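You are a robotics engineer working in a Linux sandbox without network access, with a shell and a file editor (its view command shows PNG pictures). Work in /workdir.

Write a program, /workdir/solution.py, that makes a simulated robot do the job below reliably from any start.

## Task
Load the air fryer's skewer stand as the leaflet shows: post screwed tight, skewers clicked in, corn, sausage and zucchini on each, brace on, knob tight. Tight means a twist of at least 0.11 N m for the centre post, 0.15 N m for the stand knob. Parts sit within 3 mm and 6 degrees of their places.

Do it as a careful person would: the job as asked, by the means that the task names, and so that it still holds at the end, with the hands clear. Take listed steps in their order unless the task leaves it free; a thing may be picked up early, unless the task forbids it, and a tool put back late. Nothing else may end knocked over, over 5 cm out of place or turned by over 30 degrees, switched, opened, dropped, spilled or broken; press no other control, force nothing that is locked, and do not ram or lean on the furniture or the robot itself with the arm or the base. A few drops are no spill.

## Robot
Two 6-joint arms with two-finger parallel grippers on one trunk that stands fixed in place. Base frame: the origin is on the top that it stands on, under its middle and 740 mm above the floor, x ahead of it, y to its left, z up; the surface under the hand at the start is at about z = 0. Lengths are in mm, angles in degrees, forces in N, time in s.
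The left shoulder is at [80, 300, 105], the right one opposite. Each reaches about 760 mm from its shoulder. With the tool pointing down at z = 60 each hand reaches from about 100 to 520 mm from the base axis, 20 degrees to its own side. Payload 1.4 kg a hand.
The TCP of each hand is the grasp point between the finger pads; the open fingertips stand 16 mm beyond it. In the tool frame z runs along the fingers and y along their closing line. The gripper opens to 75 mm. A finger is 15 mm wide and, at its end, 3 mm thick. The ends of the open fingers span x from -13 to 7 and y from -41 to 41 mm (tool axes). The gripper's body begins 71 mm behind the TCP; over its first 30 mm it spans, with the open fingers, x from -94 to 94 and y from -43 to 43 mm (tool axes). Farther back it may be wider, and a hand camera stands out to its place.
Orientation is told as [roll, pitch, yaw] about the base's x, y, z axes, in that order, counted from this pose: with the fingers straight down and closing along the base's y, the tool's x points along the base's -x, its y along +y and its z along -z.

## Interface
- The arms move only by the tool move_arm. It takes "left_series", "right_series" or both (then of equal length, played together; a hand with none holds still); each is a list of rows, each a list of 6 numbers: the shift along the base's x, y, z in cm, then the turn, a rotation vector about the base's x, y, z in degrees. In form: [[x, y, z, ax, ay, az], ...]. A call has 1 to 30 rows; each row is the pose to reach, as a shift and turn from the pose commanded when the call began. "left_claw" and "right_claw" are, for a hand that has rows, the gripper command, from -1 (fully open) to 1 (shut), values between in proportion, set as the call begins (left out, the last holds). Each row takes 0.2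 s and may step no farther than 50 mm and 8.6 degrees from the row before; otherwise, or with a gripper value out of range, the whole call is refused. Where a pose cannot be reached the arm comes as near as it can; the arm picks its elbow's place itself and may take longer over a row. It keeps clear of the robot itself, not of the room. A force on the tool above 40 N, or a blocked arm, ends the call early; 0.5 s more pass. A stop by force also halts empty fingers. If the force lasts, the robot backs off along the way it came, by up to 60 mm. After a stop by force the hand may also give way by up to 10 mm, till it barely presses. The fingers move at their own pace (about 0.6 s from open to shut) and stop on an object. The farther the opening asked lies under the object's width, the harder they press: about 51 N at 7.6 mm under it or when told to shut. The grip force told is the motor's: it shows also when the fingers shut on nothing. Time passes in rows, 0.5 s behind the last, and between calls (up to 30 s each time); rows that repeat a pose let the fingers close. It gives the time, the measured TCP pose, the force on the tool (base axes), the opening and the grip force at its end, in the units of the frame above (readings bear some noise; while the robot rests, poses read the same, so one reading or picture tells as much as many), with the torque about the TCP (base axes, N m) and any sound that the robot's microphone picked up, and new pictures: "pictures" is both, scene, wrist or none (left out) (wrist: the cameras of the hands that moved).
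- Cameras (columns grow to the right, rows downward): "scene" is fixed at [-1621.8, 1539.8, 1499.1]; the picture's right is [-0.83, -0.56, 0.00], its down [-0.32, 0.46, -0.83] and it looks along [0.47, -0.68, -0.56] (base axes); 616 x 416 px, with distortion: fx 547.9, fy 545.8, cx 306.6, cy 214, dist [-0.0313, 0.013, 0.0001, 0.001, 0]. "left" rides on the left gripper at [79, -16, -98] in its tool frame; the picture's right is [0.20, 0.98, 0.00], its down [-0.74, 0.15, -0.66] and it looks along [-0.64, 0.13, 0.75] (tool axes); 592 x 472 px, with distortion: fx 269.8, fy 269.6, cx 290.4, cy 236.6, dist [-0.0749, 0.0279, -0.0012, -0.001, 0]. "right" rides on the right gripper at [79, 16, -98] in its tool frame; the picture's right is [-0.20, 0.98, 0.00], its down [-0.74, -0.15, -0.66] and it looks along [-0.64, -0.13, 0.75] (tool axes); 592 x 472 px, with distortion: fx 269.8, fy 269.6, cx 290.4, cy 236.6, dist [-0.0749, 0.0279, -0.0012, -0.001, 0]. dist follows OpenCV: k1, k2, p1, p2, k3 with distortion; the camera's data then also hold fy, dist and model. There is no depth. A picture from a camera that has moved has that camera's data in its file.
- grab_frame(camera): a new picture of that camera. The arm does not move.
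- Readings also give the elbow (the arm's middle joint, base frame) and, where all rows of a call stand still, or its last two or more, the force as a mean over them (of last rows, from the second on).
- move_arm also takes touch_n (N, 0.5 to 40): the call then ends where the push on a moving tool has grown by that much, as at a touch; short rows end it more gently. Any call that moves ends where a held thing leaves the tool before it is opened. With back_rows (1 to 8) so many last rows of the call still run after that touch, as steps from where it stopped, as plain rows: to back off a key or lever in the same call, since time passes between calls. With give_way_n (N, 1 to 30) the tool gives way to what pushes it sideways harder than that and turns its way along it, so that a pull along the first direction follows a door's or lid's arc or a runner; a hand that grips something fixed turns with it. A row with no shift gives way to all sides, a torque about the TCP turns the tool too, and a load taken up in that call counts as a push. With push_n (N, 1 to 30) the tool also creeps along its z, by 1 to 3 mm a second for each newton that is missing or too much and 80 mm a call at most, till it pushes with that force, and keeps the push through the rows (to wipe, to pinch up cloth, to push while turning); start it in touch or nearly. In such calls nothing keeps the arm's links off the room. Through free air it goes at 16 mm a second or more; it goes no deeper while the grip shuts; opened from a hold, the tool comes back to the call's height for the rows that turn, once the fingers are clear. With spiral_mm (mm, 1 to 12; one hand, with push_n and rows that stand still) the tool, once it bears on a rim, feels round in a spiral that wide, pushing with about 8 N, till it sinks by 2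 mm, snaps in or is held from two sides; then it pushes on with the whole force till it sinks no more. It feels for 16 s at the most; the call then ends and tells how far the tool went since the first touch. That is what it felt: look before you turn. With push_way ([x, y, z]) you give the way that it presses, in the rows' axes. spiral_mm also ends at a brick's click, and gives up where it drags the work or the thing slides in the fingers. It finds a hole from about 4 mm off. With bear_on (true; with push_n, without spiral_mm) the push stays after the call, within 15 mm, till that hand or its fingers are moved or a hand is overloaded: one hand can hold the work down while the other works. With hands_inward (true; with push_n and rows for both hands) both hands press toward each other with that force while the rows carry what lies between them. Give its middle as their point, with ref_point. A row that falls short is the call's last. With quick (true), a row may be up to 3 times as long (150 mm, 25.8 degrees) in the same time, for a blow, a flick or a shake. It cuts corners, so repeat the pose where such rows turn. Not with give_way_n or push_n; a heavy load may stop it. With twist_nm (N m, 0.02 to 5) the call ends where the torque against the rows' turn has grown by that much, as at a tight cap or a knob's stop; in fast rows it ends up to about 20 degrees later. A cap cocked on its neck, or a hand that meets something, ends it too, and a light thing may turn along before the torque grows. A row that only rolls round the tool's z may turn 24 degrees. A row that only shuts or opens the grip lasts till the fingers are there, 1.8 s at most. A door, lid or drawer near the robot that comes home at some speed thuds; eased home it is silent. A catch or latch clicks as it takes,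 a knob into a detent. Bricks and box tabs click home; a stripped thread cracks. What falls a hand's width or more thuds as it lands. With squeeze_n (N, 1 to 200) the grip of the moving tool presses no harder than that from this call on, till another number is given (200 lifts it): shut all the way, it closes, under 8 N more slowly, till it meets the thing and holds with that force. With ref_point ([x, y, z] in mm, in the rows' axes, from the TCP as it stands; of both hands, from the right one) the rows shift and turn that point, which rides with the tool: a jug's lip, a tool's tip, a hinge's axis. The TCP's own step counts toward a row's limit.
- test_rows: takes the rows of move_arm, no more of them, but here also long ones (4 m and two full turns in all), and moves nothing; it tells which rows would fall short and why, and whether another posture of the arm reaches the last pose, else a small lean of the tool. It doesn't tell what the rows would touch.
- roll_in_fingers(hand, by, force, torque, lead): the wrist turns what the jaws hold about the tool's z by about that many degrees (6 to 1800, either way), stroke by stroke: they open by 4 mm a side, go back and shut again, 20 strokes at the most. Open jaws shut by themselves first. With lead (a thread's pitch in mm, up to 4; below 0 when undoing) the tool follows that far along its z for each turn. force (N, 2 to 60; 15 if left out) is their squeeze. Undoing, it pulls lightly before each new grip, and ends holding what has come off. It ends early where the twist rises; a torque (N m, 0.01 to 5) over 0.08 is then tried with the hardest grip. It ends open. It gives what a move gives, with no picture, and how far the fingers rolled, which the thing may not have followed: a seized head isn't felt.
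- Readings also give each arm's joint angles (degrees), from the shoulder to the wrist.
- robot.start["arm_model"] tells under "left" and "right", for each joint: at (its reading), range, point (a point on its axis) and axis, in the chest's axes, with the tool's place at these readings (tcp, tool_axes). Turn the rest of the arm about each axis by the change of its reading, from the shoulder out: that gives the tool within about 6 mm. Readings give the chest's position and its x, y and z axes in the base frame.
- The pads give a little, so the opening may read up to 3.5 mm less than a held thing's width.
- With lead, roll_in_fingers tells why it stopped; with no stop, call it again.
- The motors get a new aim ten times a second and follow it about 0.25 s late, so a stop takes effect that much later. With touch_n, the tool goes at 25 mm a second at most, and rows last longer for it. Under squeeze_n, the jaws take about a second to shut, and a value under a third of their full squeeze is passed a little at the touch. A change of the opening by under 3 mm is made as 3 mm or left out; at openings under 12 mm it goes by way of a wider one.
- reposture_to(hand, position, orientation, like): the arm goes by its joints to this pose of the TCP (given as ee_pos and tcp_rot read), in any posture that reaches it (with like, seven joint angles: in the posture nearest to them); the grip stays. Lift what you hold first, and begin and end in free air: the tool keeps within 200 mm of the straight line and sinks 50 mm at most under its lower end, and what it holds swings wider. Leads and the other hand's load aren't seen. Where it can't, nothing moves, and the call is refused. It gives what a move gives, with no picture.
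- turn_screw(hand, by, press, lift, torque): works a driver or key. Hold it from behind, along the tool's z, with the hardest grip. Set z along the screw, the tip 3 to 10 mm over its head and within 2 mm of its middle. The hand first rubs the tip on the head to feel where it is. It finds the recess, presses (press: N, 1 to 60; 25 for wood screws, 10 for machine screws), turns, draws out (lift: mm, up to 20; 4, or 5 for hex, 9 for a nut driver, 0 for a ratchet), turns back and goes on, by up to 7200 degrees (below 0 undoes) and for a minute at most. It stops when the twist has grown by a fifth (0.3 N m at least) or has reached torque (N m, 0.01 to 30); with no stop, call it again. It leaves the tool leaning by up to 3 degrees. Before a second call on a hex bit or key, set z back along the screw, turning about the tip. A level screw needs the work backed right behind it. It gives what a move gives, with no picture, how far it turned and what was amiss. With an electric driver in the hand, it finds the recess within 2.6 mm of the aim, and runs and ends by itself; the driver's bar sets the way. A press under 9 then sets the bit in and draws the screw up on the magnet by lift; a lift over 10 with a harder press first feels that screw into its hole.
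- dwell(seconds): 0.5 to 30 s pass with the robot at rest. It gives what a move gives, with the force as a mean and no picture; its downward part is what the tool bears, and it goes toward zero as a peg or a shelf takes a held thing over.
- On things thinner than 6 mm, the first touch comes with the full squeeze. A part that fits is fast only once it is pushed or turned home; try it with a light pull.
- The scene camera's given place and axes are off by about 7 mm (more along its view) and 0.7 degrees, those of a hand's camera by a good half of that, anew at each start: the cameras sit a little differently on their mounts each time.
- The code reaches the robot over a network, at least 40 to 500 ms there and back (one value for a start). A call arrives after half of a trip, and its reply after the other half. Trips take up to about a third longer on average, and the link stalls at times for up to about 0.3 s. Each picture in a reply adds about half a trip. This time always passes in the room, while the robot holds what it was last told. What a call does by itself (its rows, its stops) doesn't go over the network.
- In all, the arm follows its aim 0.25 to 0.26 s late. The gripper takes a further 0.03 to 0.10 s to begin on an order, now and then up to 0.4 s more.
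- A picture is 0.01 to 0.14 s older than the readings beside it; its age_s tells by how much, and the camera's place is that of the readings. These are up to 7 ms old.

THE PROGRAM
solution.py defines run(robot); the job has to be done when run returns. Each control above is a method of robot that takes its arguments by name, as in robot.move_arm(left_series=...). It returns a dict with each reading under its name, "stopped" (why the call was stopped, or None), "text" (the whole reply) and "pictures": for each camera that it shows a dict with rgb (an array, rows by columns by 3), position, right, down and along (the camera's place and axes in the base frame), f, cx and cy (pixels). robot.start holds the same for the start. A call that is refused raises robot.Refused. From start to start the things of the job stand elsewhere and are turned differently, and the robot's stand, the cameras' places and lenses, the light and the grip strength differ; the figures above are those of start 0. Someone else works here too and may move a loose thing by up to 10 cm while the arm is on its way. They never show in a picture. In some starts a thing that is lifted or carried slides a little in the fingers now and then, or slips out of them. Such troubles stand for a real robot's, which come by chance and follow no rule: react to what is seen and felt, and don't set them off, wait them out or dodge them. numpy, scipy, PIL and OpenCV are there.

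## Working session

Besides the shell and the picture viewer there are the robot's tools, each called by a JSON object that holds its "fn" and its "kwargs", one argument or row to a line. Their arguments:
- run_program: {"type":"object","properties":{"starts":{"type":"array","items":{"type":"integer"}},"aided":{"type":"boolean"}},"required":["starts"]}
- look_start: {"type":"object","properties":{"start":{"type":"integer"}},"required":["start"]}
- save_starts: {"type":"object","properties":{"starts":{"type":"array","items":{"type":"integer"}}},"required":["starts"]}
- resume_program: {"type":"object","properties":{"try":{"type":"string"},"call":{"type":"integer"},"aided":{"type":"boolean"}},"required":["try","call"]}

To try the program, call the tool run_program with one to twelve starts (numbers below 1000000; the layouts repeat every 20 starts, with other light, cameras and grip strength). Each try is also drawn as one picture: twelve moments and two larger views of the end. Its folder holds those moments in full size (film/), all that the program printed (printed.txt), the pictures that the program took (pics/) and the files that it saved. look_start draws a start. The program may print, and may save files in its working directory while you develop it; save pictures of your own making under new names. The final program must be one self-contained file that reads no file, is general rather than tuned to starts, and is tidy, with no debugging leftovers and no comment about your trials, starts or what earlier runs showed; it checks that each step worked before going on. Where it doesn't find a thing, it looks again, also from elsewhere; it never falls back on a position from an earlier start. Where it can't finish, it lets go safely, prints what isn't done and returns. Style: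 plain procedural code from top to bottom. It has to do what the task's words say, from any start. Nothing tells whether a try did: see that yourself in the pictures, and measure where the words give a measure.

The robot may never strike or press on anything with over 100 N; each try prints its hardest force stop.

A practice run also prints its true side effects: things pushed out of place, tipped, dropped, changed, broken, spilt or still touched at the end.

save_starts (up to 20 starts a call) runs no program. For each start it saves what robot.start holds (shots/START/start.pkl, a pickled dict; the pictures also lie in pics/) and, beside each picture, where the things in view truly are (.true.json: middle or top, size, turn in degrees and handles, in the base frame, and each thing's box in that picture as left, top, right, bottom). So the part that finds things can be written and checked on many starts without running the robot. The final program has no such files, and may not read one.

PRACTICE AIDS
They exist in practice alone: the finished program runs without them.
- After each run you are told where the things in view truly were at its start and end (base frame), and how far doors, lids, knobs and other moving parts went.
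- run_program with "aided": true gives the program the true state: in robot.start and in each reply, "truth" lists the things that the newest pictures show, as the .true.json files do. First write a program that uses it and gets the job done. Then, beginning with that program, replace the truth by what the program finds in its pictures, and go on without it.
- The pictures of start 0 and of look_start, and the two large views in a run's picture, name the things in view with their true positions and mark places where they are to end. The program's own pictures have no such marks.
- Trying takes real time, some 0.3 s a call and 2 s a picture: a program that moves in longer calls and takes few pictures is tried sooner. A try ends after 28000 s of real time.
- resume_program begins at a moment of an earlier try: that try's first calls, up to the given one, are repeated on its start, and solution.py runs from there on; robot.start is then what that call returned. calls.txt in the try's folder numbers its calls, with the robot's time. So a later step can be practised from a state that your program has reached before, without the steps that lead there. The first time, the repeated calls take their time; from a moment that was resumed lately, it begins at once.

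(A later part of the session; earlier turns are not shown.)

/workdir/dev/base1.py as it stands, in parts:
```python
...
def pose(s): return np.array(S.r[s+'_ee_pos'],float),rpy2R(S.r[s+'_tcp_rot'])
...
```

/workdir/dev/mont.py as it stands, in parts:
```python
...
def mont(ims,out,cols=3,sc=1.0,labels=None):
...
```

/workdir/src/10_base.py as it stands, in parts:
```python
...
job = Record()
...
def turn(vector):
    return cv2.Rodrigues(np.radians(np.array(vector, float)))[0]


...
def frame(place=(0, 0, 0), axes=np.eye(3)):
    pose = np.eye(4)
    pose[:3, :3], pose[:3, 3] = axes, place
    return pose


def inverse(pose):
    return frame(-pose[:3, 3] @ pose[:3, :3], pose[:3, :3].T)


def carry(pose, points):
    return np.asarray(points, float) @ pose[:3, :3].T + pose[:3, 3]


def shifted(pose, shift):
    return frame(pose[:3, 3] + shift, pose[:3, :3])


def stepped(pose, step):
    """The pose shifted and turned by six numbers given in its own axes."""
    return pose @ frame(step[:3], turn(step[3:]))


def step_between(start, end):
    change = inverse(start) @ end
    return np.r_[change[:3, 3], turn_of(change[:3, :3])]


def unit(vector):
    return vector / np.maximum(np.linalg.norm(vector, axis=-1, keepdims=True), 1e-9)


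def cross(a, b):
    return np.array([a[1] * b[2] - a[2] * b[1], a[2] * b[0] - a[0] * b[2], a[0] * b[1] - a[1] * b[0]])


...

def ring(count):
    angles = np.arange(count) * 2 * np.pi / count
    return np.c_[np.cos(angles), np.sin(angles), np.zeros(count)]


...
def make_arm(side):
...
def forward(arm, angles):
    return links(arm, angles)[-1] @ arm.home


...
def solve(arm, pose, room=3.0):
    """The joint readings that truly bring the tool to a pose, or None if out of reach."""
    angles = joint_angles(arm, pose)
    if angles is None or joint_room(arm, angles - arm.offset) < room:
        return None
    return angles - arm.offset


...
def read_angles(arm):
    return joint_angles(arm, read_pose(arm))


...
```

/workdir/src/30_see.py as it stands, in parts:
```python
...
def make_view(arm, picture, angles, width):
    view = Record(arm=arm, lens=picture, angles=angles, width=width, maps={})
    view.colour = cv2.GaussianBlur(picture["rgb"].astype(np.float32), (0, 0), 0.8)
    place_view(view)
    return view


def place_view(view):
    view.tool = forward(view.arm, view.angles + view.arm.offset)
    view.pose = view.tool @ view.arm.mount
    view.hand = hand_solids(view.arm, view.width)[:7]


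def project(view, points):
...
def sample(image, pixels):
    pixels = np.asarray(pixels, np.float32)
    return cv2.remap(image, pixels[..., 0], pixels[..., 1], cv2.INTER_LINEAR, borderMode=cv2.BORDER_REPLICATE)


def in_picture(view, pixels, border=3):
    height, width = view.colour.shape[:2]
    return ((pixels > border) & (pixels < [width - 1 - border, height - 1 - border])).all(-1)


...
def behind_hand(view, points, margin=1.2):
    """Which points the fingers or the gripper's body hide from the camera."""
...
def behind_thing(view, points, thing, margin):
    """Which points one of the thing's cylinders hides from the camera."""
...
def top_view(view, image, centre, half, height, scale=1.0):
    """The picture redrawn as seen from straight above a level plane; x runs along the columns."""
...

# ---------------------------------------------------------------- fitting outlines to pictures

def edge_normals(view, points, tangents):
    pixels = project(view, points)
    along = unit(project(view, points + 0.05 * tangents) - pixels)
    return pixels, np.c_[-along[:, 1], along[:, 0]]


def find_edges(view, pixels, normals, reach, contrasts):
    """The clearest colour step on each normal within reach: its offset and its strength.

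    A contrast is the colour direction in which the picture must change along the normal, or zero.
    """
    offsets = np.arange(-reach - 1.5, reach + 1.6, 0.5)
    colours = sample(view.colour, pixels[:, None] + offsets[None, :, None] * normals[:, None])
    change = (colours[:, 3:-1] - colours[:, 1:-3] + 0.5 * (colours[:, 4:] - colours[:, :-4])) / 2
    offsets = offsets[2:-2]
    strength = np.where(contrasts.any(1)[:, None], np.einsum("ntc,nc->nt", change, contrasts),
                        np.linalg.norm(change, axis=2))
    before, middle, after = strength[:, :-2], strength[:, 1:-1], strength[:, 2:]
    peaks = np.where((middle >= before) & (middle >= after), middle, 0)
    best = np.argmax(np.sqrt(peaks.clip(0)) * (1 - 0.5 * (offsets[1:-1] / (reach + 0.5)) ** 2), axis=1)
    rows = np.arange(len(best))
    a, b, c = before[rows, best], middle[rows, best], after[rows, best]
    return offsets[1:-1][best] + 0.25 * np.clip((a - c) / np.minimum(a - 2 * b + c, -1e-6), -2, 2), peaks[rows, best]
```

View /workdir/pics/a.png

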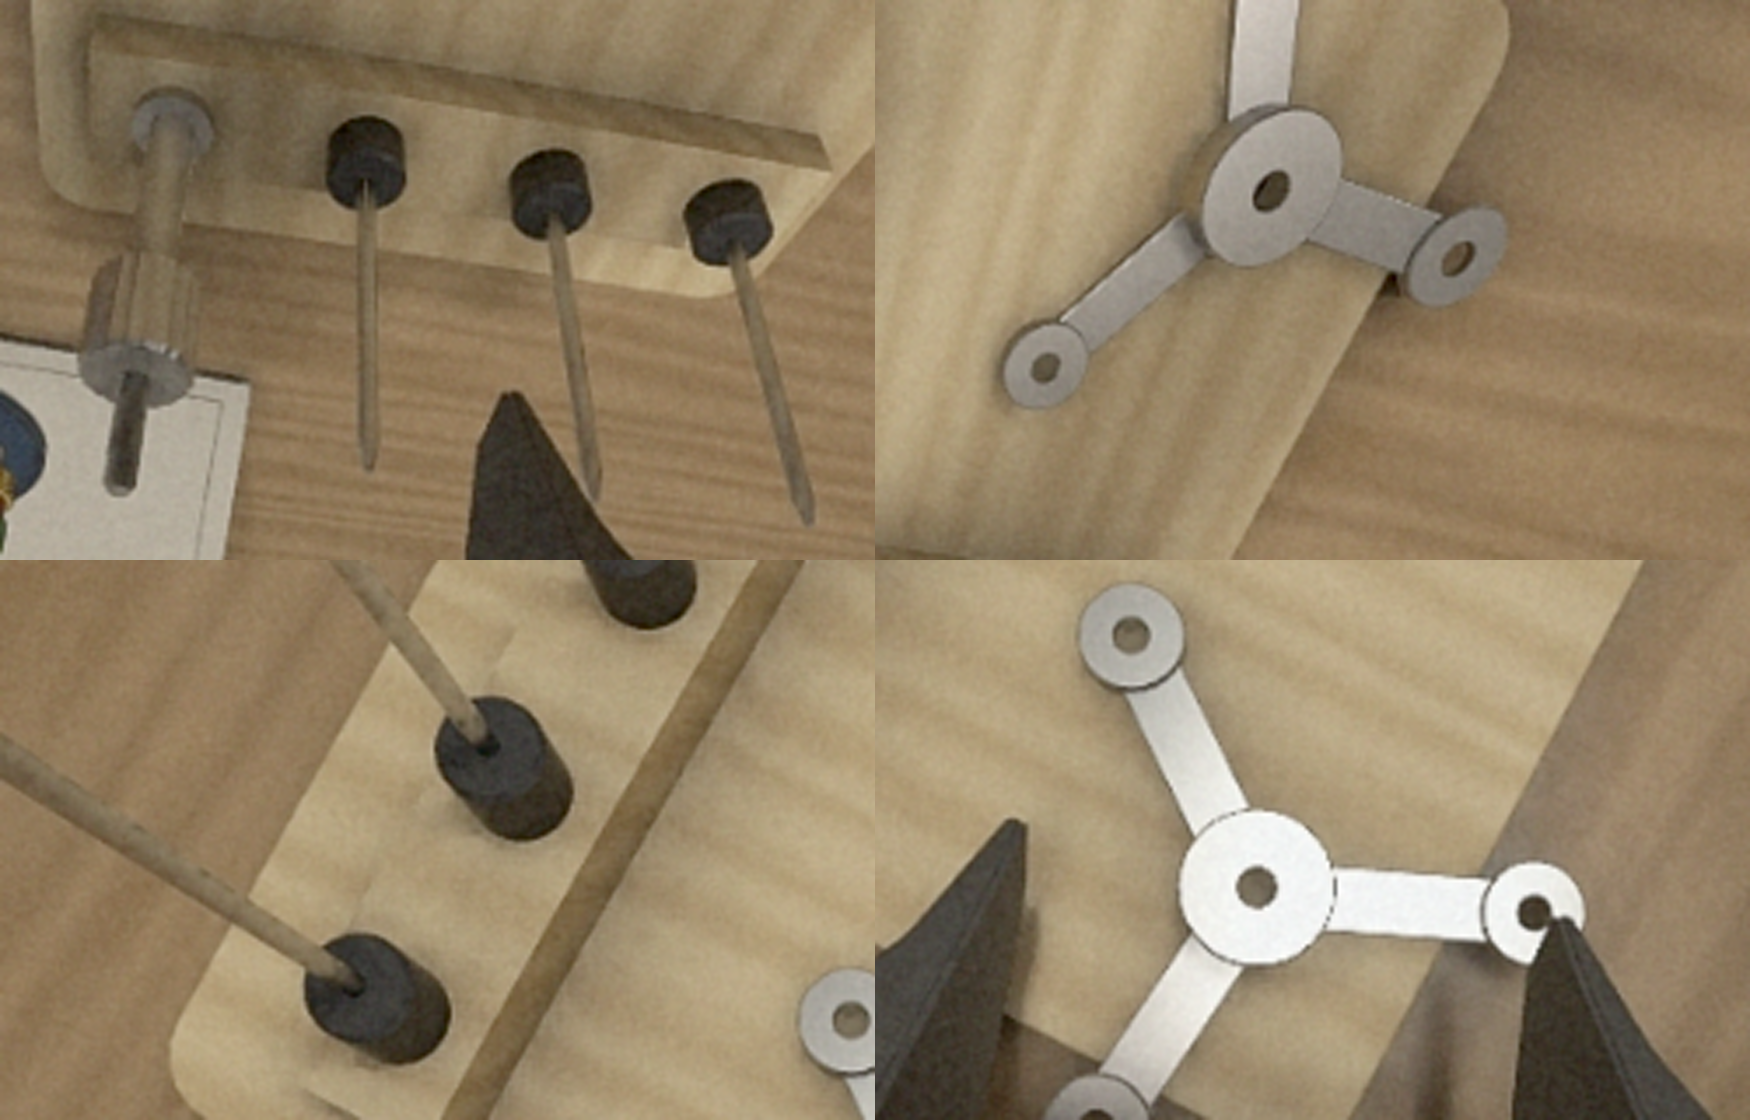

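```bash
cd /workdir/dev; cat t4.py t5.py t6.py ex2.py; cat mont.py; python3 - <<'E'
import pickle,numpy as np
d=pickle.load(open('../shots/8/start.pkl','rb'))
print(d.keys());print(d['arm_model']['left']);print({k:v for k,v in d['pictures']['left'].items() if k!='rgb'})
E
```

```text
from vis0 import *
from mont import mont
from scipy.optimize import least_squares
G0=np.array([90,12,52,10,18,3.7,17.])
def dish(G):
    X=[];N=[];pol=[]
    a,b=circ([0,0,G[1]],G[0],120);X.append(a);N.append(b);pol+=[-1]*120
    for k in range(4):
        c=np.array([np.cos(np.radians(90+120*k)),np.sin(np.radians(90+120*k))])*G[2]*(k<3)
        a,b=circ([*c,G[4]],G[3],30);X.append(a);N.append(b);pol+=[1]*30
    X=np.vstack(X);N=np.vstack(N)
    return X,np.cross([0,0,1],N),np.array(pol)
def tocam(c,X): return (X-c[:3])@Rot.from_rotvec(c[3:]).as_matrix()
def feats(P):
    f=cv2.GaussianBlur(P['rgb'].astype('f4'),(0,0),0.9)
    return (f[...,2]-f[...,0])/(f[...,2]+f[...,0]+20)
def hand(side):
    m=np.zeros((472,592),np.uint8)
    cv2.fillPoly(m,[np.array([[212,172],[228,185],[200,370],[335,350],[345,215],[372,198],[470,315],[505,400],[450,472],[100,472],[35,325],[150,235]])],1)
    return m.astype('f4')
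def meas(P,F,c,G,w):
    X,T,pol=dish(G); uv=proj(P,tocam(c,X)); t=proj(P,tocam(c,X+T*.1))-uv; t/=np.linalg.norm(t,axis=1)[:,None]
    n=np.c_[-t[:,1],t[:,0]]
    d,s=search(F,uv,n,w,pol)
    ok=(s>0.05)&(sample(M,uv[None])[0]<.5)&(uv[:,0]>3)&(uv[:,0]<588)&(uv[:,1]>3)
    return uv+d[:,None]*n,n,ok
M=hand('left')
def coarse(P,F,c):
    g=np.arange(-140,140.)
    X=np.stack(list(np.meshgrid(g,g))+[np.full((280,280),16.)],-1)
    uv=proj(P,tocam(c,X)); top=sample(F,uv); val=(sample(M,uv)<.5)&(uv[...,0]>0)&(uv[...,0]<591)&(uv[...,1]>0)
    top=np.clip((top-0.05)/0.15,-1,1)*val
    g=np.arange(-100,101.);xx,yy=np.meshgrid(g,g);T=np.where(np.hypot(xx,yy)<90,.3,-1.)*(np.hypot(xx,yy)<100)*(np.hypot(xx,yy)>78)
    for k in range(4):
        cc=np.array([np.cos(np.radians(90+120*k)),np.sin(np.radians(90+120*k))])*52*(k<3)
        r=np.hypot(xx-cc[0],yy-cc[1]);T[r<14]=1;T[r<10]=-2
    m=cv2.matchTemplate(top.astype('f4'),T.astype('f4'),cv2.TM_CCORR);y,x=np.unravel_index(m.argmax(),m.shape)
    c=c.copy();c[0]-=x-40;c[1]-=y-40;return c
if __name__=='__main__':
  out={};ims=[]
  for st in (0,8):
    L=pickle.load(open(f'../runs/003_start{st}/log.pkl','rb'))
    d=pickle.load(open(f'../shots/{st}/start.pkl','rb'))
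    import json
    t=[t for t in json.load(open(f'../shots/{st}/pics/000_scene.true.json'))['things'] if t['name']=='drip dish'][0]
    D=np.r_[t['centre'][:2],0];RD=rv([0,0,t['yaw']])
    V=[]
    for name,k,r in L:
        if 'left' in r.get('pictures',{}) :
            P=r['pictures']['left'];p,R=campose(P)
            if 'left_ee_pos' not in r or r['left_ee_pos'][2]>170: continue
            c=np.r_[RD.T@(p-D),Rot.from_matrix(RD.T@R).as_rotvec()];F=feats(P);c0=c.copy()
            c=coarse(P,F,c)
            for w in (10,8,5,3,2):
                e,n,ok=meas(P,F,c,G0,w);X=dish(G0)[0]
                c=least_squares(lambda c:(((proj(P,tocam(c,X))-e)*n).sum(1))[ok],c,loss='cauchy',f_scale=w/4).x
            V.append([P,F,c,c0,r])
    G=G0.copy()
    for it in range(2):
        Ms=[meas(P,F,c,G,2.5) for P,F,c,c0,r in V]
        def res(x):
            g=G.copy();g[[1,2,3]]=x[:3];X=dish(g)[0]
            return np.concatenate([(((proj(v[0],tocam(x[3+6*i:9+6*i],X))-m[0])*m[1]).sum(1))[m[2]] for i,(v,m) in enumerate(zip(V,Ms))])
        s=least_squares(res,np.r_[G[1:4],np.concatenate([v[2] for v in V])],loss='cauchy',f_scale=.4,max_nfev=12,x_scale='jac')
        G[1:4]=s.x[:3]
        for i,v in enumerate(V): v[2]=s.x[3+6*i:9+6*i]
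        print(st,G,np.median(np.abs(s.fun)))
    O=[]
    for P,F,c,c0,r in V:
        R=RD@Rot.from_rotvec(c[3:]).as_matrix();p=RD@c[:3]+D;p0,R0=campose(P)
        print(np.array(r['left_joint angles']),p-p0,Rot.from_matrix(R@R0.T).as_rotvec(degrees=True))
        O.append((r['left_joint angles'],r['left_ee_pos'],r['left_tcp_rot'],p,R,p0,R0,r['left_wrist_force']))
        im=P['rgb'][:,:,::-1].copy()
        for u in proj(P,tocam(c,dish(G)[0])): cv2.circle(im,tuple(np.round(u).astype(int)),0,(0,255,255))
        ims.append(im[:300])
    out[st]=O
  pickle.dump(out,open('cal.pkl','wb'));mont(ims[::5][:12],'../pics/a.png',3)
from t4 import *
import json,sys
GAM=float(sys.argv[1])
def search2(F,uv,n,w,dirn):
    t=np.arange(-w-1,w+1.01,0.5)
    v=sample(F,uv[:,None]+t[None,:,None]*n[:,None])
    g=v[:,3:-1]-v[:,1:-3]+0.5*(v[:,4:]-v[:,:-4]); t=t[2:-2]
    g=np.einsum('ntc,nc->nt',g,dirn)
    k=np.clip(np.argmax(g,1),1,len(t)-2); i=np.arange(len(k))
    a,b,c=g[i,k-1],g[i,k],g[i,k+1]
    return t[k]+0.25*np.clip((a-c)/np.minimum(a-2*b+c,-1e-6),-2,2),b*((b>=a)&(b>=c))
def meas2(P,F,c,G,w):
    X,T,pol=dish(G); uv=proj(P,tocam(c,X)); t=proj(P,tocam(c,X+T*.1))-uv; t/=np.linalg.norm(t,axis=1)[:,None]
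    n=np.c_[-t[:,1],t[:,0]]
    d,s=search2(F,uv,n,w,pol[:,None]*np.array([-1,0,.6]))
    ok=(s>0.02*(1 if GAM==1 else .3))&(sample(M,uv[None])[0]<.5)&(uv[:,0]>3)&(uv[:,0]<588)&(uv[:,1]>3)
    return uv+d[:,None]*n,n,ok
from scipy.sparse import lil_matrix
out={}
for st in (0,8):
    O=pickle.load(open('cal.pkl','rb'))[st]
    L=[r for n,k,r in pickle.load(open(f'../runs/003_start{st}/log.pkl','rb')) if 'left' in r.get('pictures',{}) and 'left_ee_pos' in r and r['left_ee_pos'][2]<=170]
    t=[t for t in json.load(open(f'../shots/{st}/pics/000_scene.true.json'))['things'] if t['name']=='drip dish'][0]
    D=np.r_[t['centre'][:2],0];RD=rv([0,0,t['yaw']])
    V=[[r['pictures']['left'],cv2.GaussianBlur((r['pictures']['left']['rgb'].astype('f4')/255)**GAM,(0,0),.8),np.r_[RD.T@(o[3]-D),Rot.from_matrix(RD.T@o[4]).as_rotvec()]] for r,o in zip(L,O)]
    G=np.array([90,15,52,11.3,18,3.7,17.]); K=np.zeros(3)
    for it in range(4):
        def PK(P,K): return dict(P,f=P['f']*(1+K[0]/100),fy=P['fy']*(1+K[0]/100),dist=P['dist']+[K[1]/100,K[2]/100,0,0,0])
        Ms=[meas2(PK(P,K),F,c,G,2) for P,F,c in V]
        def one(i,x,c):
            g=G.copy();g[1:4]=x[:3];m=Ms[i]
            return (((proj(PK(V[i][0],x[3:6]),tocam(c,dish(g)[0]))-m[0])*m[1]).sum(1))[m[2]]
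        x=np.r_[G[1:4],K];n=len(V);H=np.zeros((6+6*n,6+6*n));b=np.zeros(6+6*n);allr=[]
        for i in range(n):
            z=np.r_[x,V[i][2]];r0=one(i,z[:6],z[6:]);J=np.array([(one(i,(z+e)[:6],(z+e)[6:])-r0)/1e-5 for e in np.eye(12)*1e-5]).T
            w=1/(1+(r0/.4)**2);ix=np.r_[0:6,6+6*i:12+6*i];H[np.ix_(ix,ix)]+=J.T@(J*w[:,None]);b[ix]+=J.T@(w*r0);allr.append(r0)
        if len(sys.argv)<3: H[3:6,3:6]+=np.eye(3)*1e9
        d=-np.linalg.solve(H,b);G[1:4]+=d[:3];K+=d[3:6]
        for i in range(n):V[i][2]=V[i][2]+d[6+6*i:12+6*i]
    print(st,G,K,np.median(np.abs(np.concatenate(allr))))
    out[st]=[(o[0],o[1],o[2],RD@v[2][:3]+D,RD@Rot.from_rotvec(v[2][3:]).as_matrix(),o[5],o[6],o[7]) for o,v in zip(O,V)]
pickle.dump(out,open('cal2.pkl','wb'))
from vis0 import *
from scipy.optimize import least_squares
out=pickle.load(open('cal2.pkl','rb'))
for st,O in out.items():
    d=pickle.load(open(f'../shots/{st}/start.pkl','rb'));A=Arm(d,'left')
    Q=np.array([A.ik(np.array(o[1]),rpy2R(o[2]),np.array(o[0])[[0,1,3,4,5,6]])[0] for o in O])
    sg=np.sign(np.diff(Q,axis=0,prepend=Q[:1]*0))
    Rc0=rpy2R(O[0][2]).T@O[0][6];pc0=rpy2R(O[0][2]).T@(O[0][5]-O[0][1])
    for mode in (0,1,2):
        def res(x,full=False):
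            E=[]
            for o,q,s in zip(O,Q,sg):
                p,R,J=A.fk(q,True)
                dq=x[:6]+(x[15:21]*s if mode else 0)
                if mode==2:
                    dq=dq+x[21:27]*(q-Q.mean(0))/50
                p,R=A.fk(q+dq)
                pc=p+R@(pc0+x[6:9]);Rc=R@rv(x[9:12])@Rc0
                Rw=rv([0,0,x[14]]);c=np.array([280,0,0])
                pm=Rw@(o[3]-c)+c+[x[12],x[13],0];Rm=Rw@o[4]
                tp=lambda p,R:p+R@np.array([0,0,140.])
                E.append(np.r_[tp(pc,Rc)-tp(pm,Rm),Rot.from_matrix(Rc@Rm.T).as_rotvec(degrees=True)*2])
            E=np.array(E)[2:]
            if full: return E
            return np.r_[E.ravel()/.5,x[:6]/3,x[6:9]/4,x[9:12]/.4,x[12:15]/.3,x[15:]/1]
        s=least_squares(res,np.zeros(27),loss='soft_l1')
        x=s.x;E=res(x,True);print(st,mode,'off',x[:6],'mount',x[6:12],'dish',x[12:15],'\n    bl',x[15:21],'gain',x[21:27],'\n    rms',1.48*np.median(np.abs(E),0)/[1,1,1,2,2,2],np.abs(E).max(0))
def step(s,d,n=1,**k):
    return call('move_arm',**{s+'_series':[list(d)]*n},**k)
def run(robot):
    setup(robot)
    T={t['name']:t for t in robot.start['truth']}
    D=np.array(T['drip dish']['centre'])
    go('left',[330,295,200],rpy2R([0,-15,0]))
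    go('right',[330,-295,200],rpy2R([0,-15,0]))
    go('left',[D[0],D[1]+30,130],rpy2R([0,-15,-50]),pictures='wrist')
    for ax in range(3):
        for sg,n in ((1,8),(-1,14),(1,10)):
            for i in range(n):
                d=np.zeros(6); d[ax]=0.1*sg
                r=step('left',d)
                print('S',ax,sg,r['left_ee_pos'],r['left_tcp_rot'],r['left_joint angles'],r['left_wrist_force'],r['clock'])
        call('grab_frame',camera='left')
    rng=np.random.default_rng(0)
    for i in range(36):
        yaw=rng.uniform(-130,30); pit=rng.uniform(-25,0)
        R=rv([0,0,yaw])@rv([0,pit,0])@rv([rng.uniform(-8,8),0,0])@DOWN
        z=rng.uniform(50,130)
        h=np.array([np.cos(np.radians(yaw)),np.sin(np.radians(yaw)),0])
        p=np.r_[D[:2]+rng.uniform(-35,35,2),z]-h*(z-20)*0.35
        q,ok,m=S.arm['left'].ik(p,R)
        if ok and m.min()>3: go('left',p,R,pictures='wrist')
    go('left',[280,200,200],rpy2R([0,-15,-20]))
    go('right',[330,-130,200],rpy2R([0,-20,0]))
    go('left',[330,30,240],rv([0,0,-90])@rpy2R([0,-50,0]),pictures='wrist')
    go('left',[330,-10,240],rv([0,0,-90])@rpy2R([0,-50,0]),pictures='wrist')
    go('right',[330,-130,200],rv([0,0,90])@rpy2R([0,-20,0]))
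    call('grab_frame',camera='left')
    call('grab_frame',camera='right')
    for c in (-0.5,0,0.5,1):
        call('move_arm',left_series=[[0]*6]*4,right_series=[[0]*6]*4,left_claw=c,right_claw=c,pictures='wrist')
        print(S.r['left_gripper_width'],S.r['right_gripper_width'])
    pickle.dump(S.log,open('log.pkl','wb'))
import sys,cv2,numpy as np
def mont(ims,out,cols=3,sc=1.0,labels=None):
    ims=[cv2.resize(i,None,fx=sc,fy=sc,interpolation=cv2.INTER_CUBIC if sc>1 else cv2.INTER_AREA) for i in ims]
    h=max(i.shape[0] for i in ims);w=max(i.shape[1] for i in ims)
    rows=(len(ims)+cols-1)//cols
    M=np.zeros((rows*h,cols*w,3),np.uint8)
    for k,i in enumerate(ims):
        if i.ndim==2: i=cv2.cvtColor(i,cv2.COLOR_GRAY2BGR)
        i=i.copy()
        if labels: cv2.putText(i,str(labels[k]),(3,14),0,0.5,(0,255,255),1)
        M[k//cols*h:k//cols*h+i.shape[0],k%cols*w:k%cols*w+i.shape[1]]=i
    cv2.imwrite(out,M)
if __name__=='__main__':
    f=sys.argv[4:]
    mont([cv2.imread(x) for x in f],sys.argv[1],int(sys.argv[2]),float(sys.argv[3]),[x.split('/')[-1] for x in f])
dict_keys(['stopped', 'text', 'clock', 'left_ee_pos', 'left_tcp_rot', 'left_wrist_force', 'left_ft_torque', 'left_gripper_width', 'left_gripper_force', 'left_joint angles', 'left_elbow', 'right_ee_pos', 'right_tcp_rot', 'right_wrist_force', 'right_ft_torque', 'right_gripper_width', 'right_gripper_force', 'right_joint angles', 'right_elbow', 'chest position', 'chest axes', 'pictures', 'arm_model'])
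{'at': [0.48, 25.29, 0.0, 76.53, 79.19, 89.68, 0.65], 'range': [[-148.0, 173.0], [-88.0, 118.0], [0.0, 0.0], [2.0, 175.0], [-88.0, 88.0], [2.0, 178.0], [-118.0, 118.0]], 'point': [[60.0, 300.0, -40.9], [80.0, 299.8, 0.0], [80.0, 299.8, 0.0], [192.8, 298.9, 238.7], [444.8, 296.7, 247.3], [483.0, 296.4, 172.6], [442.9, 296.6, 138.0]], 'axis': [[0.0, 0.0, -1.0], [0.0085, 1.0, 0.0], [0.0, 0.0, 0.0], [0.0085, 1.0, 0.0], [0.0085, 1.0, 0.0], [0.9998, -0.0085, -0.0177], [0.0177, 0.0054, 0.9998]], 'slides': [False, False, False, False, False, False, False], 'tcp': [396.6, 295.7, 7.8], 'tool_axes': [[-0.9998, -0.0029, 0.0177], [-0.003, 1.0, -0.0054], [-0.0177, -0.0054, -0.9998]]}
{'position': array([319.4, 280.2, 212.2]), 'right': array([-0.2055,  0.9787, -0.0014]), 'down': array([0.7505, 0.1585, 0.6417]), 'along': array([ 0.6282,  0.1308, -0.767 ]), 'f': 269.8, 'cx': 290.4, 'cy': 236.6, 'fy': 269.6, 'dist': array([-0.0749,  0.0279, -0.0012, -0.001 ,  0.    ]), 'model': 'radial', 'age_s': 0.096}
```

```bash
cd /workdir; cat > src/15_shapes.py <<'E'


# ---------------------------------------------------------------- shapes of the things

ANY, BRIGHT, BLUE = 0, 1, 2
TINTS = np.array([[0.0, 0.0, 0.0], [0.6, 0.6, 0.52], [-0.86, 0.0, 0.51]])
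SOCKET_TOP = 18.0
SPOKES = 52.0 * ring(3)
PEG = 10.0
FOOD_HEIGHT = 18.0
FOODS = ("corn", "sausage", "zucchini")


def circle(x, y, radius, z, tint=ANY):
    """An edge as rows of point, tangent and tint: the colour that grows to its right (or fades, if negative)."""
    outward = ring(int(10 + 1.3 * radius))
    return np.c_[outward * radius + [x, y, z], np.cross(UP, outward), np.full(len(outward), tint)]


def line(start, end, tint=ANY, spacing=3.0):
    start, end = np.array(start, float), np.array(end, float)
    count = max(2, int(np.linalg.norm(end - start) / spacing))
    points = np.linspace(start, end, count + 2)[1:-1]
    return np.c_[points, np.tile(unit(end - start), (count, 1)), np.full(count, tint)]


def skin(x, y, radius, low, high):
    """Points on the wall and the ends of an upright cylinder."""
    wall = ring(int(4 + radius)) * radius
    layers = [wall + [x, y, z] for z in np.linspace(low, high, 2 + int((high - low) / 6))]
    return np.vstack(layers + [wall[::2] * 0.5 + [x, y, z] for z in (low, high)])


def make_shape(drums, edges=(), solids=(), cloud=None):
    """Drums (x, y, radius, low, high, tint) show their rims and sides; solids only stand in the way."""
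    rims = [circle(x, y, radius, z, tint if z == low else ANY) for x, y, radius, low, high, tint in drums
            for z in (low, high) if radius > 2.5]
    solids = [drum[:5] for drum in drums] + list(solids)
    cloud = np.vstack([skin(*solid) for solid in solids]) if cloud is None else cloud
    return Record(drums=drums, edges=np.vstack(rims + list(edges)), solids=solids, cloud=cloud,
                  height=cloud[:, 2].max(), radius=np.hypot(cloud[:, 0], cloud[:, 1]).max())


def dish_shape():
    sockets = np.vstack([SPOKES, [0, 0, 0]])
    edges = [circle(0, 0, 90, 15.5, -BLUE)] + [circle(x, y, 11.2, SOCKET_TOP, BLUE) for x, y, _ in sockets]
    return make_shape([], edges, [(0, 0, 90, 0, 15.5)] + [(x, y, 11, 0, SOCKET_TOP) for x, y, _ in sockets])


def brace_shape():
    drums = [(0, 0, 13, 0, 12, ANY)] + [(x, y, 9, 0, 5, ANY) for x, y, _ in SPOKES]
    edges = [circle(0, 0, 3.5, 12)] + [circle(x, y, 3, 5) for x, y, _ in SPOKES]
    for outward in ring(3):
        for side in (-1, 1):
            edges.append(line(*[outward * r + side * 5.5 * cross(UP, outward) + 3 * UP for r in (13, 44)]))
    return make_shape(drums, edges, [(x, y, 5, 0, 3) for r in (18, 28, 38) for x, y, _ in ring(3) * r])


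def food_shape(radius):
    return make_shape([(0, 0, radius, 0, FOOD_HEIGHT, ANY)], [circle(0, 0, 3.5, FOOD_HEIGHT)])


def leaflet_shape():
    corners = np.array([[0, 210, 0], [0, -210, 0], [96, -210, 265], [96, 210, 265]], float)
    edges = [line(a, b, -BRIGHT, 10) for a, b in zip(corners, np.roll(corners, -1, 0))]
    rows = np.linspace(corners[:2], corners[:1:-1], 20)
    return make_shape([], edges, cloud=np.vstack([np.linspace(a, b, 29) for a, b in rows]))


def finger_shape():
    """The outline of the open fingers as the hand's own camera sees it."""
    corners = np.array([[7.09, 21.96, -51.22], [7.34, 6.44, -14.61], [7, 1.89, 12.5], [7, -0.89, 11.64],
                        [-4.31, -0.8, 12.12], [-23.74, -0.33, -10], [-60.25, 2.4, -50]]) + [0, FULL_OPENING / 2, 0]
    sides = [corners, corners[::-1] * [1, -1, 1]]
    return make_shape([], [line(a, b, BRIGHT, 2.5) for side in sides for a, b in zip(side, side[1:])], cloud=corners)


SHAPES = {
    "dish": dish_shape(),
    "post": make_shape([(0, 0, 3, 0, 10, ANY), (0, 0, 8, 10, 13, ANY), (0, 0, 5, 13, 62, ANY),
                        (0, 0, 11, 62, 82, ANY), (0, 0, 3, 82, 106, ANY)]),
    "skewer": make_shape([(0, 0, 9, 10, 24, BRIGHT), (0, 0, 2, 24, 90, ANY)],
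                         solids=[(0, 0, 3, 0, 10), (0, 0, 1, 90, 96)]),
    "corn": food_shape(22),
    "sausage": food_shape(17),
    "zucchini": food_shape(20),
    "brace": brace_shape(),
    "knob": make_shape([(0, 0, 15, 0, 18, BRIGHT)]),
    "leaflet": leaflet_shape(),
    "fingers": finger_shape(),
}


def make_thing(kind, pose):
    return Record(kind=kind, pose=pose, mounted=False)
E
python3 - <<'E'
import re
s=open('/workdir/src/30_see.py').read()
i=s.index('# ---------------------------------------------------------------- fitting outlines')
s=s[:i]+'''# ---------------------------------------------------------------- fitting outlines to pictures

def outline(view, things, others=()):
    """The edges of some things that the camera can see, as rows of point, tangent and tint."""
    parts = []
    for thing in things:
        shape = SHAPES[thing.kind]
        eye = carry(inverse(thing.pose), view.pose[:3, 3])
        edges = [shape.edges]
        for x, y, radius, low, high, tint in shape.drums:
            distance = np.hypot(eye[0] - x, eye[1] - y)
            for side in (-1, 1) if distance > 1.5 * radius and high - low > 6 else ():
                angle = np.arctan2(eye[1] - y, eye[0] - x) + side * np.arccos(radius / distance)
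                ends = [[x + radius * np.cos(angle), y + radius * np.sin(angle), z] for z in (low, high)]
                edges.append(line(*ends[::side], tint, 2.5))
        edges = np.vstack(edges)
        parts.append(np.c_[carry(thing.pose, edges[:, :3]), edges[:, 3:6] @ thing.pose[:3, :3].T, edges[:, 6]])
    edges = np.vstack(parts)
    ahead = (edges[:, :3] - view.pose[:3, 3]) @ view.pose[:3, 2] > 30
    edges = edges[ahead & in_picture(view, project(view, edges[:, :3]))]
    for thing in [*things, *others]:
        edges = edges[~behind_thing(view, edges[:, :3], thing, -0.25)]
    return edges[~behind_hand(view, edges[:, :3])]


def edge_normals(view, edges):
    pixels = project(view, edges[:, :3])
    along = unit(project(view, edges[:, :3] + 0.05 * edges[:, 3:6]) - pixels)
    return pixels, np.c_[-along[:, 1], along[:, 0]]


def slope_maps(view, blur):
    """For each tint, the way the picture changes at each pixel, as a complex number of size under 1."""
    if blur not in view.maps:
        slope = sum(part * cv2.Sobel(view.colour, cv2.CV_32F, *order, scale=1 / 8)
                    for part, order in ((1, (1, 0)), (1j, (0, 1))))
        power = (np.abs(slope) ** 2).sum(2)
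        slope /= np.sqrt(power + 6 * view.noise ** 2)[..., None]
        maps = np.array([(slope ** 2).sum(2)] + [slope @ tint for tint in TINTS[1:]], np.complex64)
        view.maps[blur] = np.array([cv2.GaussianBlur(m[..., None].view(np.float32), (0, 0), blur).view(np.complex64)[..., 0]
                                    for m in maps])
    return view.maps[blur]


def match(views, things, shifts, blur=1.0, others=()):
    """How well the things' outline follows the pictures' edges at each of many shifts."""
    total, count = np.zeros(len(shifts)), 0
    for view in views:
        edges = outline(view, things, others)
        if not len(edges):
            continue
        tints = edges[:, 6].astype(int)
        normals = edge_normals(view, edges)[1] @ [1, -1j]
        normals = np.where(tints == ANY, normals ** 2, normals * np.sign(tints))
        maps = slope_maps(view, blur)
        pixels = np.round(project(view, (edges[:, :3] + shifts[:, None]).astype(np.float32))).astype(int)
        columns, rows = pixels[..., 0].clip(0, maps.shape[2] - 1), pixels[..., 1].clip(0, maps.shape[1] - 1)
        total += (maps[np.abs(tints), rows, columns] * normals).real.sum(1)
        count += len(edges)
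    return total / (count + 25)


def grid(*reaches, step):
    """All shifts within a reach along each axis."""
    axes = [np.arange(-int(reach / step), int(reach / step) + 1) * step for reach in reaches]
    return np.stack(np.meshgrid(*axes), -1).reshape(-1, 3)


def move_things(things, motion):
    for thing in things:
        thing.pose = motion @ thing.pose


def search(views, things, shifts, turns=(0,), blur=1.0, others=()):
    """Moves the things to the shift, and the turn about the first one's axis, that match best."""
    pivot, best = things[0].pose, (-np.inf, None)
    for angle in turns:
        motion = stepped(pivot, [0, 0, 0, 0, 0, angle]) @ inverse(pivot)
        scores = match(views, [make_thing(thing.kind, motion @ thing.pose) for thing in things], shifts, blur, others)
        if scores.max() > best[0]:
            best = scores.max(), shifted(motion, shifts[scores.argmax()])
    move_things(things, best[1])
    return best[0]


def find_edges(view, pixels, normals, tints, reach):
    """The clearest colour step on each normal within reach: its offset and its strength."""
    offsets = np.arange(-reach - 1.5, reach + 1.6, 0.5)
    across = pixels[:, None] + offsets[None, :, None] * normals[:, None]
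    colours = sum(sample(view.colour, across + k * normals[:, None, ::-1] * [1, -1]) for k in (-1.2, 0, 1.2)) / 3
    change = (colours[:, 3:-1] - colours[:, 1:-3] + 0.5 * (colours[:, 4:] - colours[:, :-4])) / 2
    contrasts = TINTS[np.abs(tints)] * np.sign(tints)[:, None]
    strength = np.where((tints == ANY)[:, None], np.linalg.norm(change, axis=2),
                        np.einsum("ntc,nc->nt", change, contrasts))
    offsets = offsets[3:-3]
    before, middle, after = strength[:, :-2], strength[:, 1:-1], strength[:, 2:]
    peaks = np.where((middle >= before) & (middle >= after), middle, 0)
    best = np.argmax(np.sqrt(peaks.clip(0)) * (1 - 0.5 * (offsets / (reach + 0.5)) ** 2), axis=1)
    rows = np.arange(len(best))
    a, b, c = before[rows, best], middle[rows, best], after[rows, best]
    return offsets[best] + 0.25 * np.clip((a - c) / np.minimum(a - 2 * b + c, -1e-6), -2, 2), peaks[rows, best]


def fit(views, things, spread, pivot=None, reaches=(4, 3, 2, 2), others=()):
    """Moves the things as one body onto the pictures' edges; gives the share of the outline found.

    The spread tells how far they may lie off along and about the pivot's axes.
    """
    pivot = things[0].pose if pivot is None else pivot
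    step, share = np.zeros(6), 0.0
    for reach in reaches:
        here = stepped(pivot, step)
        nudges = [stepped(pivot, step + 0.01 * change) @ inverse(here) for change in np.eye(6)]
        rows = [np.zeros((0, 8))]
        for view in views:
            edges = outline(view, things, others)
            if len(edges):
                pixels, normals = edge_normals(view, edges)
                offsets, strength = find_edges(view, pixels, normals, edges[:, 6].astype(int), reach)
                slopes = [((project(view, carry(nudge, edges[:, :3])) - pixels) * normals).sum(1) / 0.01
                          for nudge in nudges]
                rows.append(np.c_[np.transpose(slopes), offsets, (strength / view.noise - 1).clip(0, 3) / 3])
        rows = np.vstack(rows)
        slopes, offsets, trust = rows[:, :6], rows[:, 6], rows[:, 7]
        change, prior = np.zeros(6), 1 / np.square(spread)
        for scale in (reach, reach / 2, reach / 4, reach / 4):
            weights = trust / (1 + ((offsets - slopes @ change) / scale) ** 2) / max(1, reach / 2) ** 2
            change = np.linalg.solve(slopes.T @ (slopes * weights[:, None]) + np.diag(prior),
                                     slopes.T @ (weights * offsets) - prior * step)
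        step = step + change
        move_things(things, stepped(pivot, step) @ inverse(here))
        share = ((np.abs(offsets - slopes @ change) < 1) & (trust > 0.3)).sum() / (len(rows) + 10)
    return share
'''
s=s.replace('''    view.colour = cv2.GaussianBlur(picture["rgb"].astype(np.float32), (0, 0), 0.8)
''','''    view.colour = cv2.GaussianBlur(picture["rgb"].astype(np.float32), (0, 0), 0.8)
    view.noise = float(np.median(np.linalg.norm(np.diff(view.colour, axis=1), axis=2)))
''')
open('/workdir/src/30_see.py','w').write(s)
E
cat > src/40_calibrate.py <<'E'


# ---------------------------------------------------------------- finding the dish, calibrating the arms

def blueness(view):
    red, blue = view.colour[..., 0], view.colour[..., 2]
    return np.clip(((blue - red) / (blue + red + 20) - 0.05) / 0.15, -1, 1)


def spot_dish(view, centre, half):
    """The place of the blue disc within half of a centre, or None."""
    top, seen, points = top_view(view, blueness(view), centre, half + 100, 15, 2.0)
    distance = np.hypot(*np.meshgrid(*[np.arange(-100, 101, 2.0)] * 2))
    pattern = ((distance > 66) & (distance < 90)) * 1.0 - ((distance > 90) & (distance < 100)) * 2.0
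    scores = cv2.matchTemplate((top * seen).astype(np.float32), pattern.astype(np.float32), cv2.TM_CCORR)
    row, column = np.unravel_index(scores.argmax(), scores.shape)
    return points[row + 50, column + 50] * [1, 1, 0] if scores.max() > 0.3 * np.abs(pattern).sum() else None


def sight_dish(view, centre, half):
    """The dish's pose as one picture alone tells it, or None."""
    place = spot_dish(view, centre, half)
    if place is None:
        return None
    dish, loose = make_thing("dish", frame(place)), [20, 20, 20, 5, 5, 10]
    search([view], [dish], grid(6, 6, 18, step=3), range(0, 120, 4), 2.0)
    share = fit([view], [dish], loose, reaches=(10, 8, 5, 3, 2, 2))
    return dish.pose if share > 0.6 else None


def calibrate_camera(arm, views):
    """Finds where the camera sits on the hand from the fingers, which all pictures show alike."""
    picture = dict(views[0].lens, rgb=np.mean([view.lens["rgb"] for view in views], axis=0))
    view = make_view(arm, picture, views[0].angles, FULL_OPENING)
    view.hand = []
    fingers = make_thing("fingers", view.tool)
    search([view], [fingers], grid(8, 7, 13, step=1.0) @ view.pose[:3, :3].T)
    if fit([view], [fingers], [3, 3, 4, 0.25, 0.25, 0.25], view.pose) > 0.5:
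        arm.mount = inverse(fingers.pose) @ view.pose


def calibrate_joints(arm, sightings):
    """Finds the joints' offsets that make all sightings of the dish agree; gives the dish's pose."""
    def dish_pose(unknown):
        return frame([unknown[12], unknown[13], 0], turn([0, 0, unknown[14]]))

    def misfit(unknown):
        steps = np.array([step_between(dish_pose(unknown), forward(arm, angles + unknown[:6])
                                       @ stepped(arm.mount, unknown[6:12]) @ seen) for angles, seen in sightings])
        steps[:, 5] = (steps[:, 5] + 60) % 120 - 60
        return np.r_[(steps / [0.6, 0.6, 0.6, 0.25, 0.25, 0.25]).ravel(),
                     unknown[:12] / [0.01, 3, 3, 3, 3, 3, 0.4, 0.4, 0.8, 0.25, 0.25, 0.25]]
E
echo
```

```text
(no output)
```

```bash
cd /workdir; ls src; python3 - <<'E'
s=open('/workdir/src/40_calibrate.py').read()
i=s.index('def calibrate_joints')
s=s[:i]+'''def calibrate_joints(arm, sightings):
    """Finds the joints' offsets that make all sightings of the dish agree; gives the dish's pose.

    A sighting is the joint readings with the dish's pose in the camera's frame.
    """
    def dish_pose(unknown):
        return frame([unknown[6], unknown[7], 0], turn([0, 0, unknown[8]]))

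    def misfit(unknown):
        steps = np.array([step_between(dish_pose(unknown), forward(arm, angles + unknown[:6]) @ arm.mount @ seen)
                          for angles, seen in sightings])
        steps[:, 5] = (steps[:, 5] + 60) % 120 - 60
        return np.r_[(steps / [0.6, 0.6, 0.6, 0.25, 0.25, 0.25]).ravel(), unknown[:6] / [0.1, 4, 4, 4, 4, 4]]

    last = forward(arm, sightings[-1][0] + arm.offset) @ arm.mount @ sightings[-1][1]
    unknown = np.r_[0, arm.offset[1:], last[:2, 3], heading_of(last)]
    for loss in ("soft_l1", "cauchy"):
        unknown = least_squares(misfit, unknown, loss=loss, f_scale=2.0).x
    arm.offset = unknown[:6]
    return dish_pose(unknown), np.abs(misfit(unknown)[:-6]).reshape(-1, 6).max(1)
'''
open('/workdir/src/40_calibrate.py','w').write(s)
s=open('/workdir/src/10_base.py').read()
s=s.replace('''def ring(count):''','''def heading_of(pose):
    return np.degrees(np.arctan2(pose[1, 0] - pose[0, 1], pose[0, 0] + pose[1, 1]))


def ring(count):''')
open('/workdir/src/10_base.py','w').write(s)
E
cat > dev/lib.py <<'E'
import sys,pickle,glob,json,time,os
sys.path.insert(0,'/workdir/dev')
from mont import mont
exec(compile(''.join(open(f).read() for f in sorted(glob.glob('/workdir/src/*.py'))),'SRC','exec'))
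np.set_printoptions(linewidth=200,suppress=True,precision=2)
def draw(view,things,others=(),sc=2,crop=None,gamma=.7,col=(0,0,255)):
    im=(255*(view.lens['rgb'][:,:,::-1]/255.)**gamma).astype('uint8');im=cv2.resize(im,None,fx=sc,fy=sc,interpolation=cv2.INTER_CUBIC)
    e=outline(view,things,others) if things else np.zeros((0,7))
    U=(project(view,e[:,:3])+.5)*sc-.5
    for u in U: cv2.circle(im,tuple(np.round(u*16).astype(int)),12,col,-1,cv2.LINE_AA,4)
    if crop:
        c=(U.min(0)+U.max(0))/2 if len(U) else np.array([300,200])*sc
        x=int(np.clip(c[0]-crop[0]/2,0,im.shape[1]-crop[0]));y=int(np.clip(c[1]-crop[1]/2,0,im.shape[0]-crop[1]))
        im=im[y:y+crop[1],x:x+crop[0]]
    return im
E
cat > dev/u1.py <<'E'
from lib import *
ims=[]
for st in (0,8):
    L=[r for n,k,r in pickle.load(open(f'../runs/003_start{st}/log.pkl','rb')) if 'left' in r.get('pictures',{}) and 'left_ee_pos' in r and r['left_ee_pos'][2]<=170]
    d=pickle.load(open(f'../shots/{st}/start.pkl','rb'));job.robot=Record(start=d);job.reply=d
    arm=make_arm('left');m0=arm.mount.copy();V=[]
    for r in L[1:]:
        job.reply=r;V.append(make_view(arm,r['pictures']['left'],read_angles(arm),75.))
    for k in range(0,18,6):
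        arm.mount=m0.copy();t=time.time();calibrate_camera(arm,V[k:k+6]);print('mount',step_between(m0,arm.mount),time.time()-t)
    S=[];t=time.time()
    for v in V:
        place_view(v);p=sight_dish(v,np.array([280,0]),200)
        if p is None: print('none');ims.append(draw(v,[],sc=1)[:300]);continue
        S.append((v.angles,inverse(v.pose)@p))
        if len(S)%6==0: ims.append(draw(v,[make_thing('dish',p)],sc=1)[:300])
    print(len(S),time.time()-t,v.noise)
    for sub in (S,S[:6],S[6:12],S[12:18],S[18:24]):
        arm.offset=np.zeros(6);p,e=calibrate_joints(arm,sub);print(arm.offset,p[:2,3],heading_of(p),np.median(e),e.max())
mont(ims[:15],'../pics/a.png',3)
E
cd dev; python3 u1.py
```

```text
10_base.py
15_shapes.py
20_move.py
30_see.py
40_calibrate.py
mount [-0.61  1.15  0.87  0.06  0.03  0.23] 0.16936588287353516
mount [-0.62  1.16  0.91  0.07  0.04  0.24] 0.09555268287658691
mount [-0.59  1.14  0.91  0.06  0.03  0.25] 0.08934998512268066
none
35 4.69795560836792 1.7966760396957397
[ 0.    0.2  -0.55 -3.69  0.89  2.85] [293.87  47.74] 117.04822764543279 1.4766981124816425 3.546253176273808
[-0.    0.28 -0.62 -3.69  0.74  2.6 ] [293.75  47.35] 116.82574812393949 1.3633574918087303 2.0757565474897888
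[ 0.    0.41 -0.86 -3.58  1.03  2.76] [294.81  46.98] 117.04005559636582 1.3316262515571973 2.3272853287951043
[-0.   -0.11 -0.21 -3.71  1.06  3.33] [293.21  49.19] 117.40882359774409 1.2883291862515347 3.8780963509557864
[ 0.    0.26 -0.63 -3.79  0.7   2.29] [294.16  47.28] 116.49254695951144 1.5357436696609597 3.0321631937585876
mount [ 0.68  1.78  2.79 -0.1  -0.01 -0.08] 0.06864333152770996
mount [ 0.72  1.78  2.8  -0.1  -0.02 -0.08] 0.06912112236022949
mount [ 0.65  1.83  2.76 -0.08  0.   -0.09] 0.07328128814697266
36 4.5530312061309814 1.8151824474334717
[-0.   -0.27  1.04 -0.77  0.52 -3.09] [296.56 -11.6 ] 10.4719906232903 1.657311167350636 3.902746223370552
[ 0.   -0.09  0.79 -0.73  0.48 -3.6 ] [297.1  -12.24] 10.078135319377012 1.562077950496124 3.249882892744604
[ 0.    0.26  0.24 -0.52  0.62 -2.52] [298.05 -13.51] 11.139156276499577 1.4216746982084298 3.282481942924278
[-0.   -0.69  1.56 -0.81  0.64 -2.27] [295.75  -9.37] 11.373117384179835 1.8977269114081392 2.4237603473964953
[ 0.   -0.15  0.92 -0.78  0.56 -2.5 ] [296.48 -12.51] 10.985755820626585 2.1837059435524577 3.314514756670614
```

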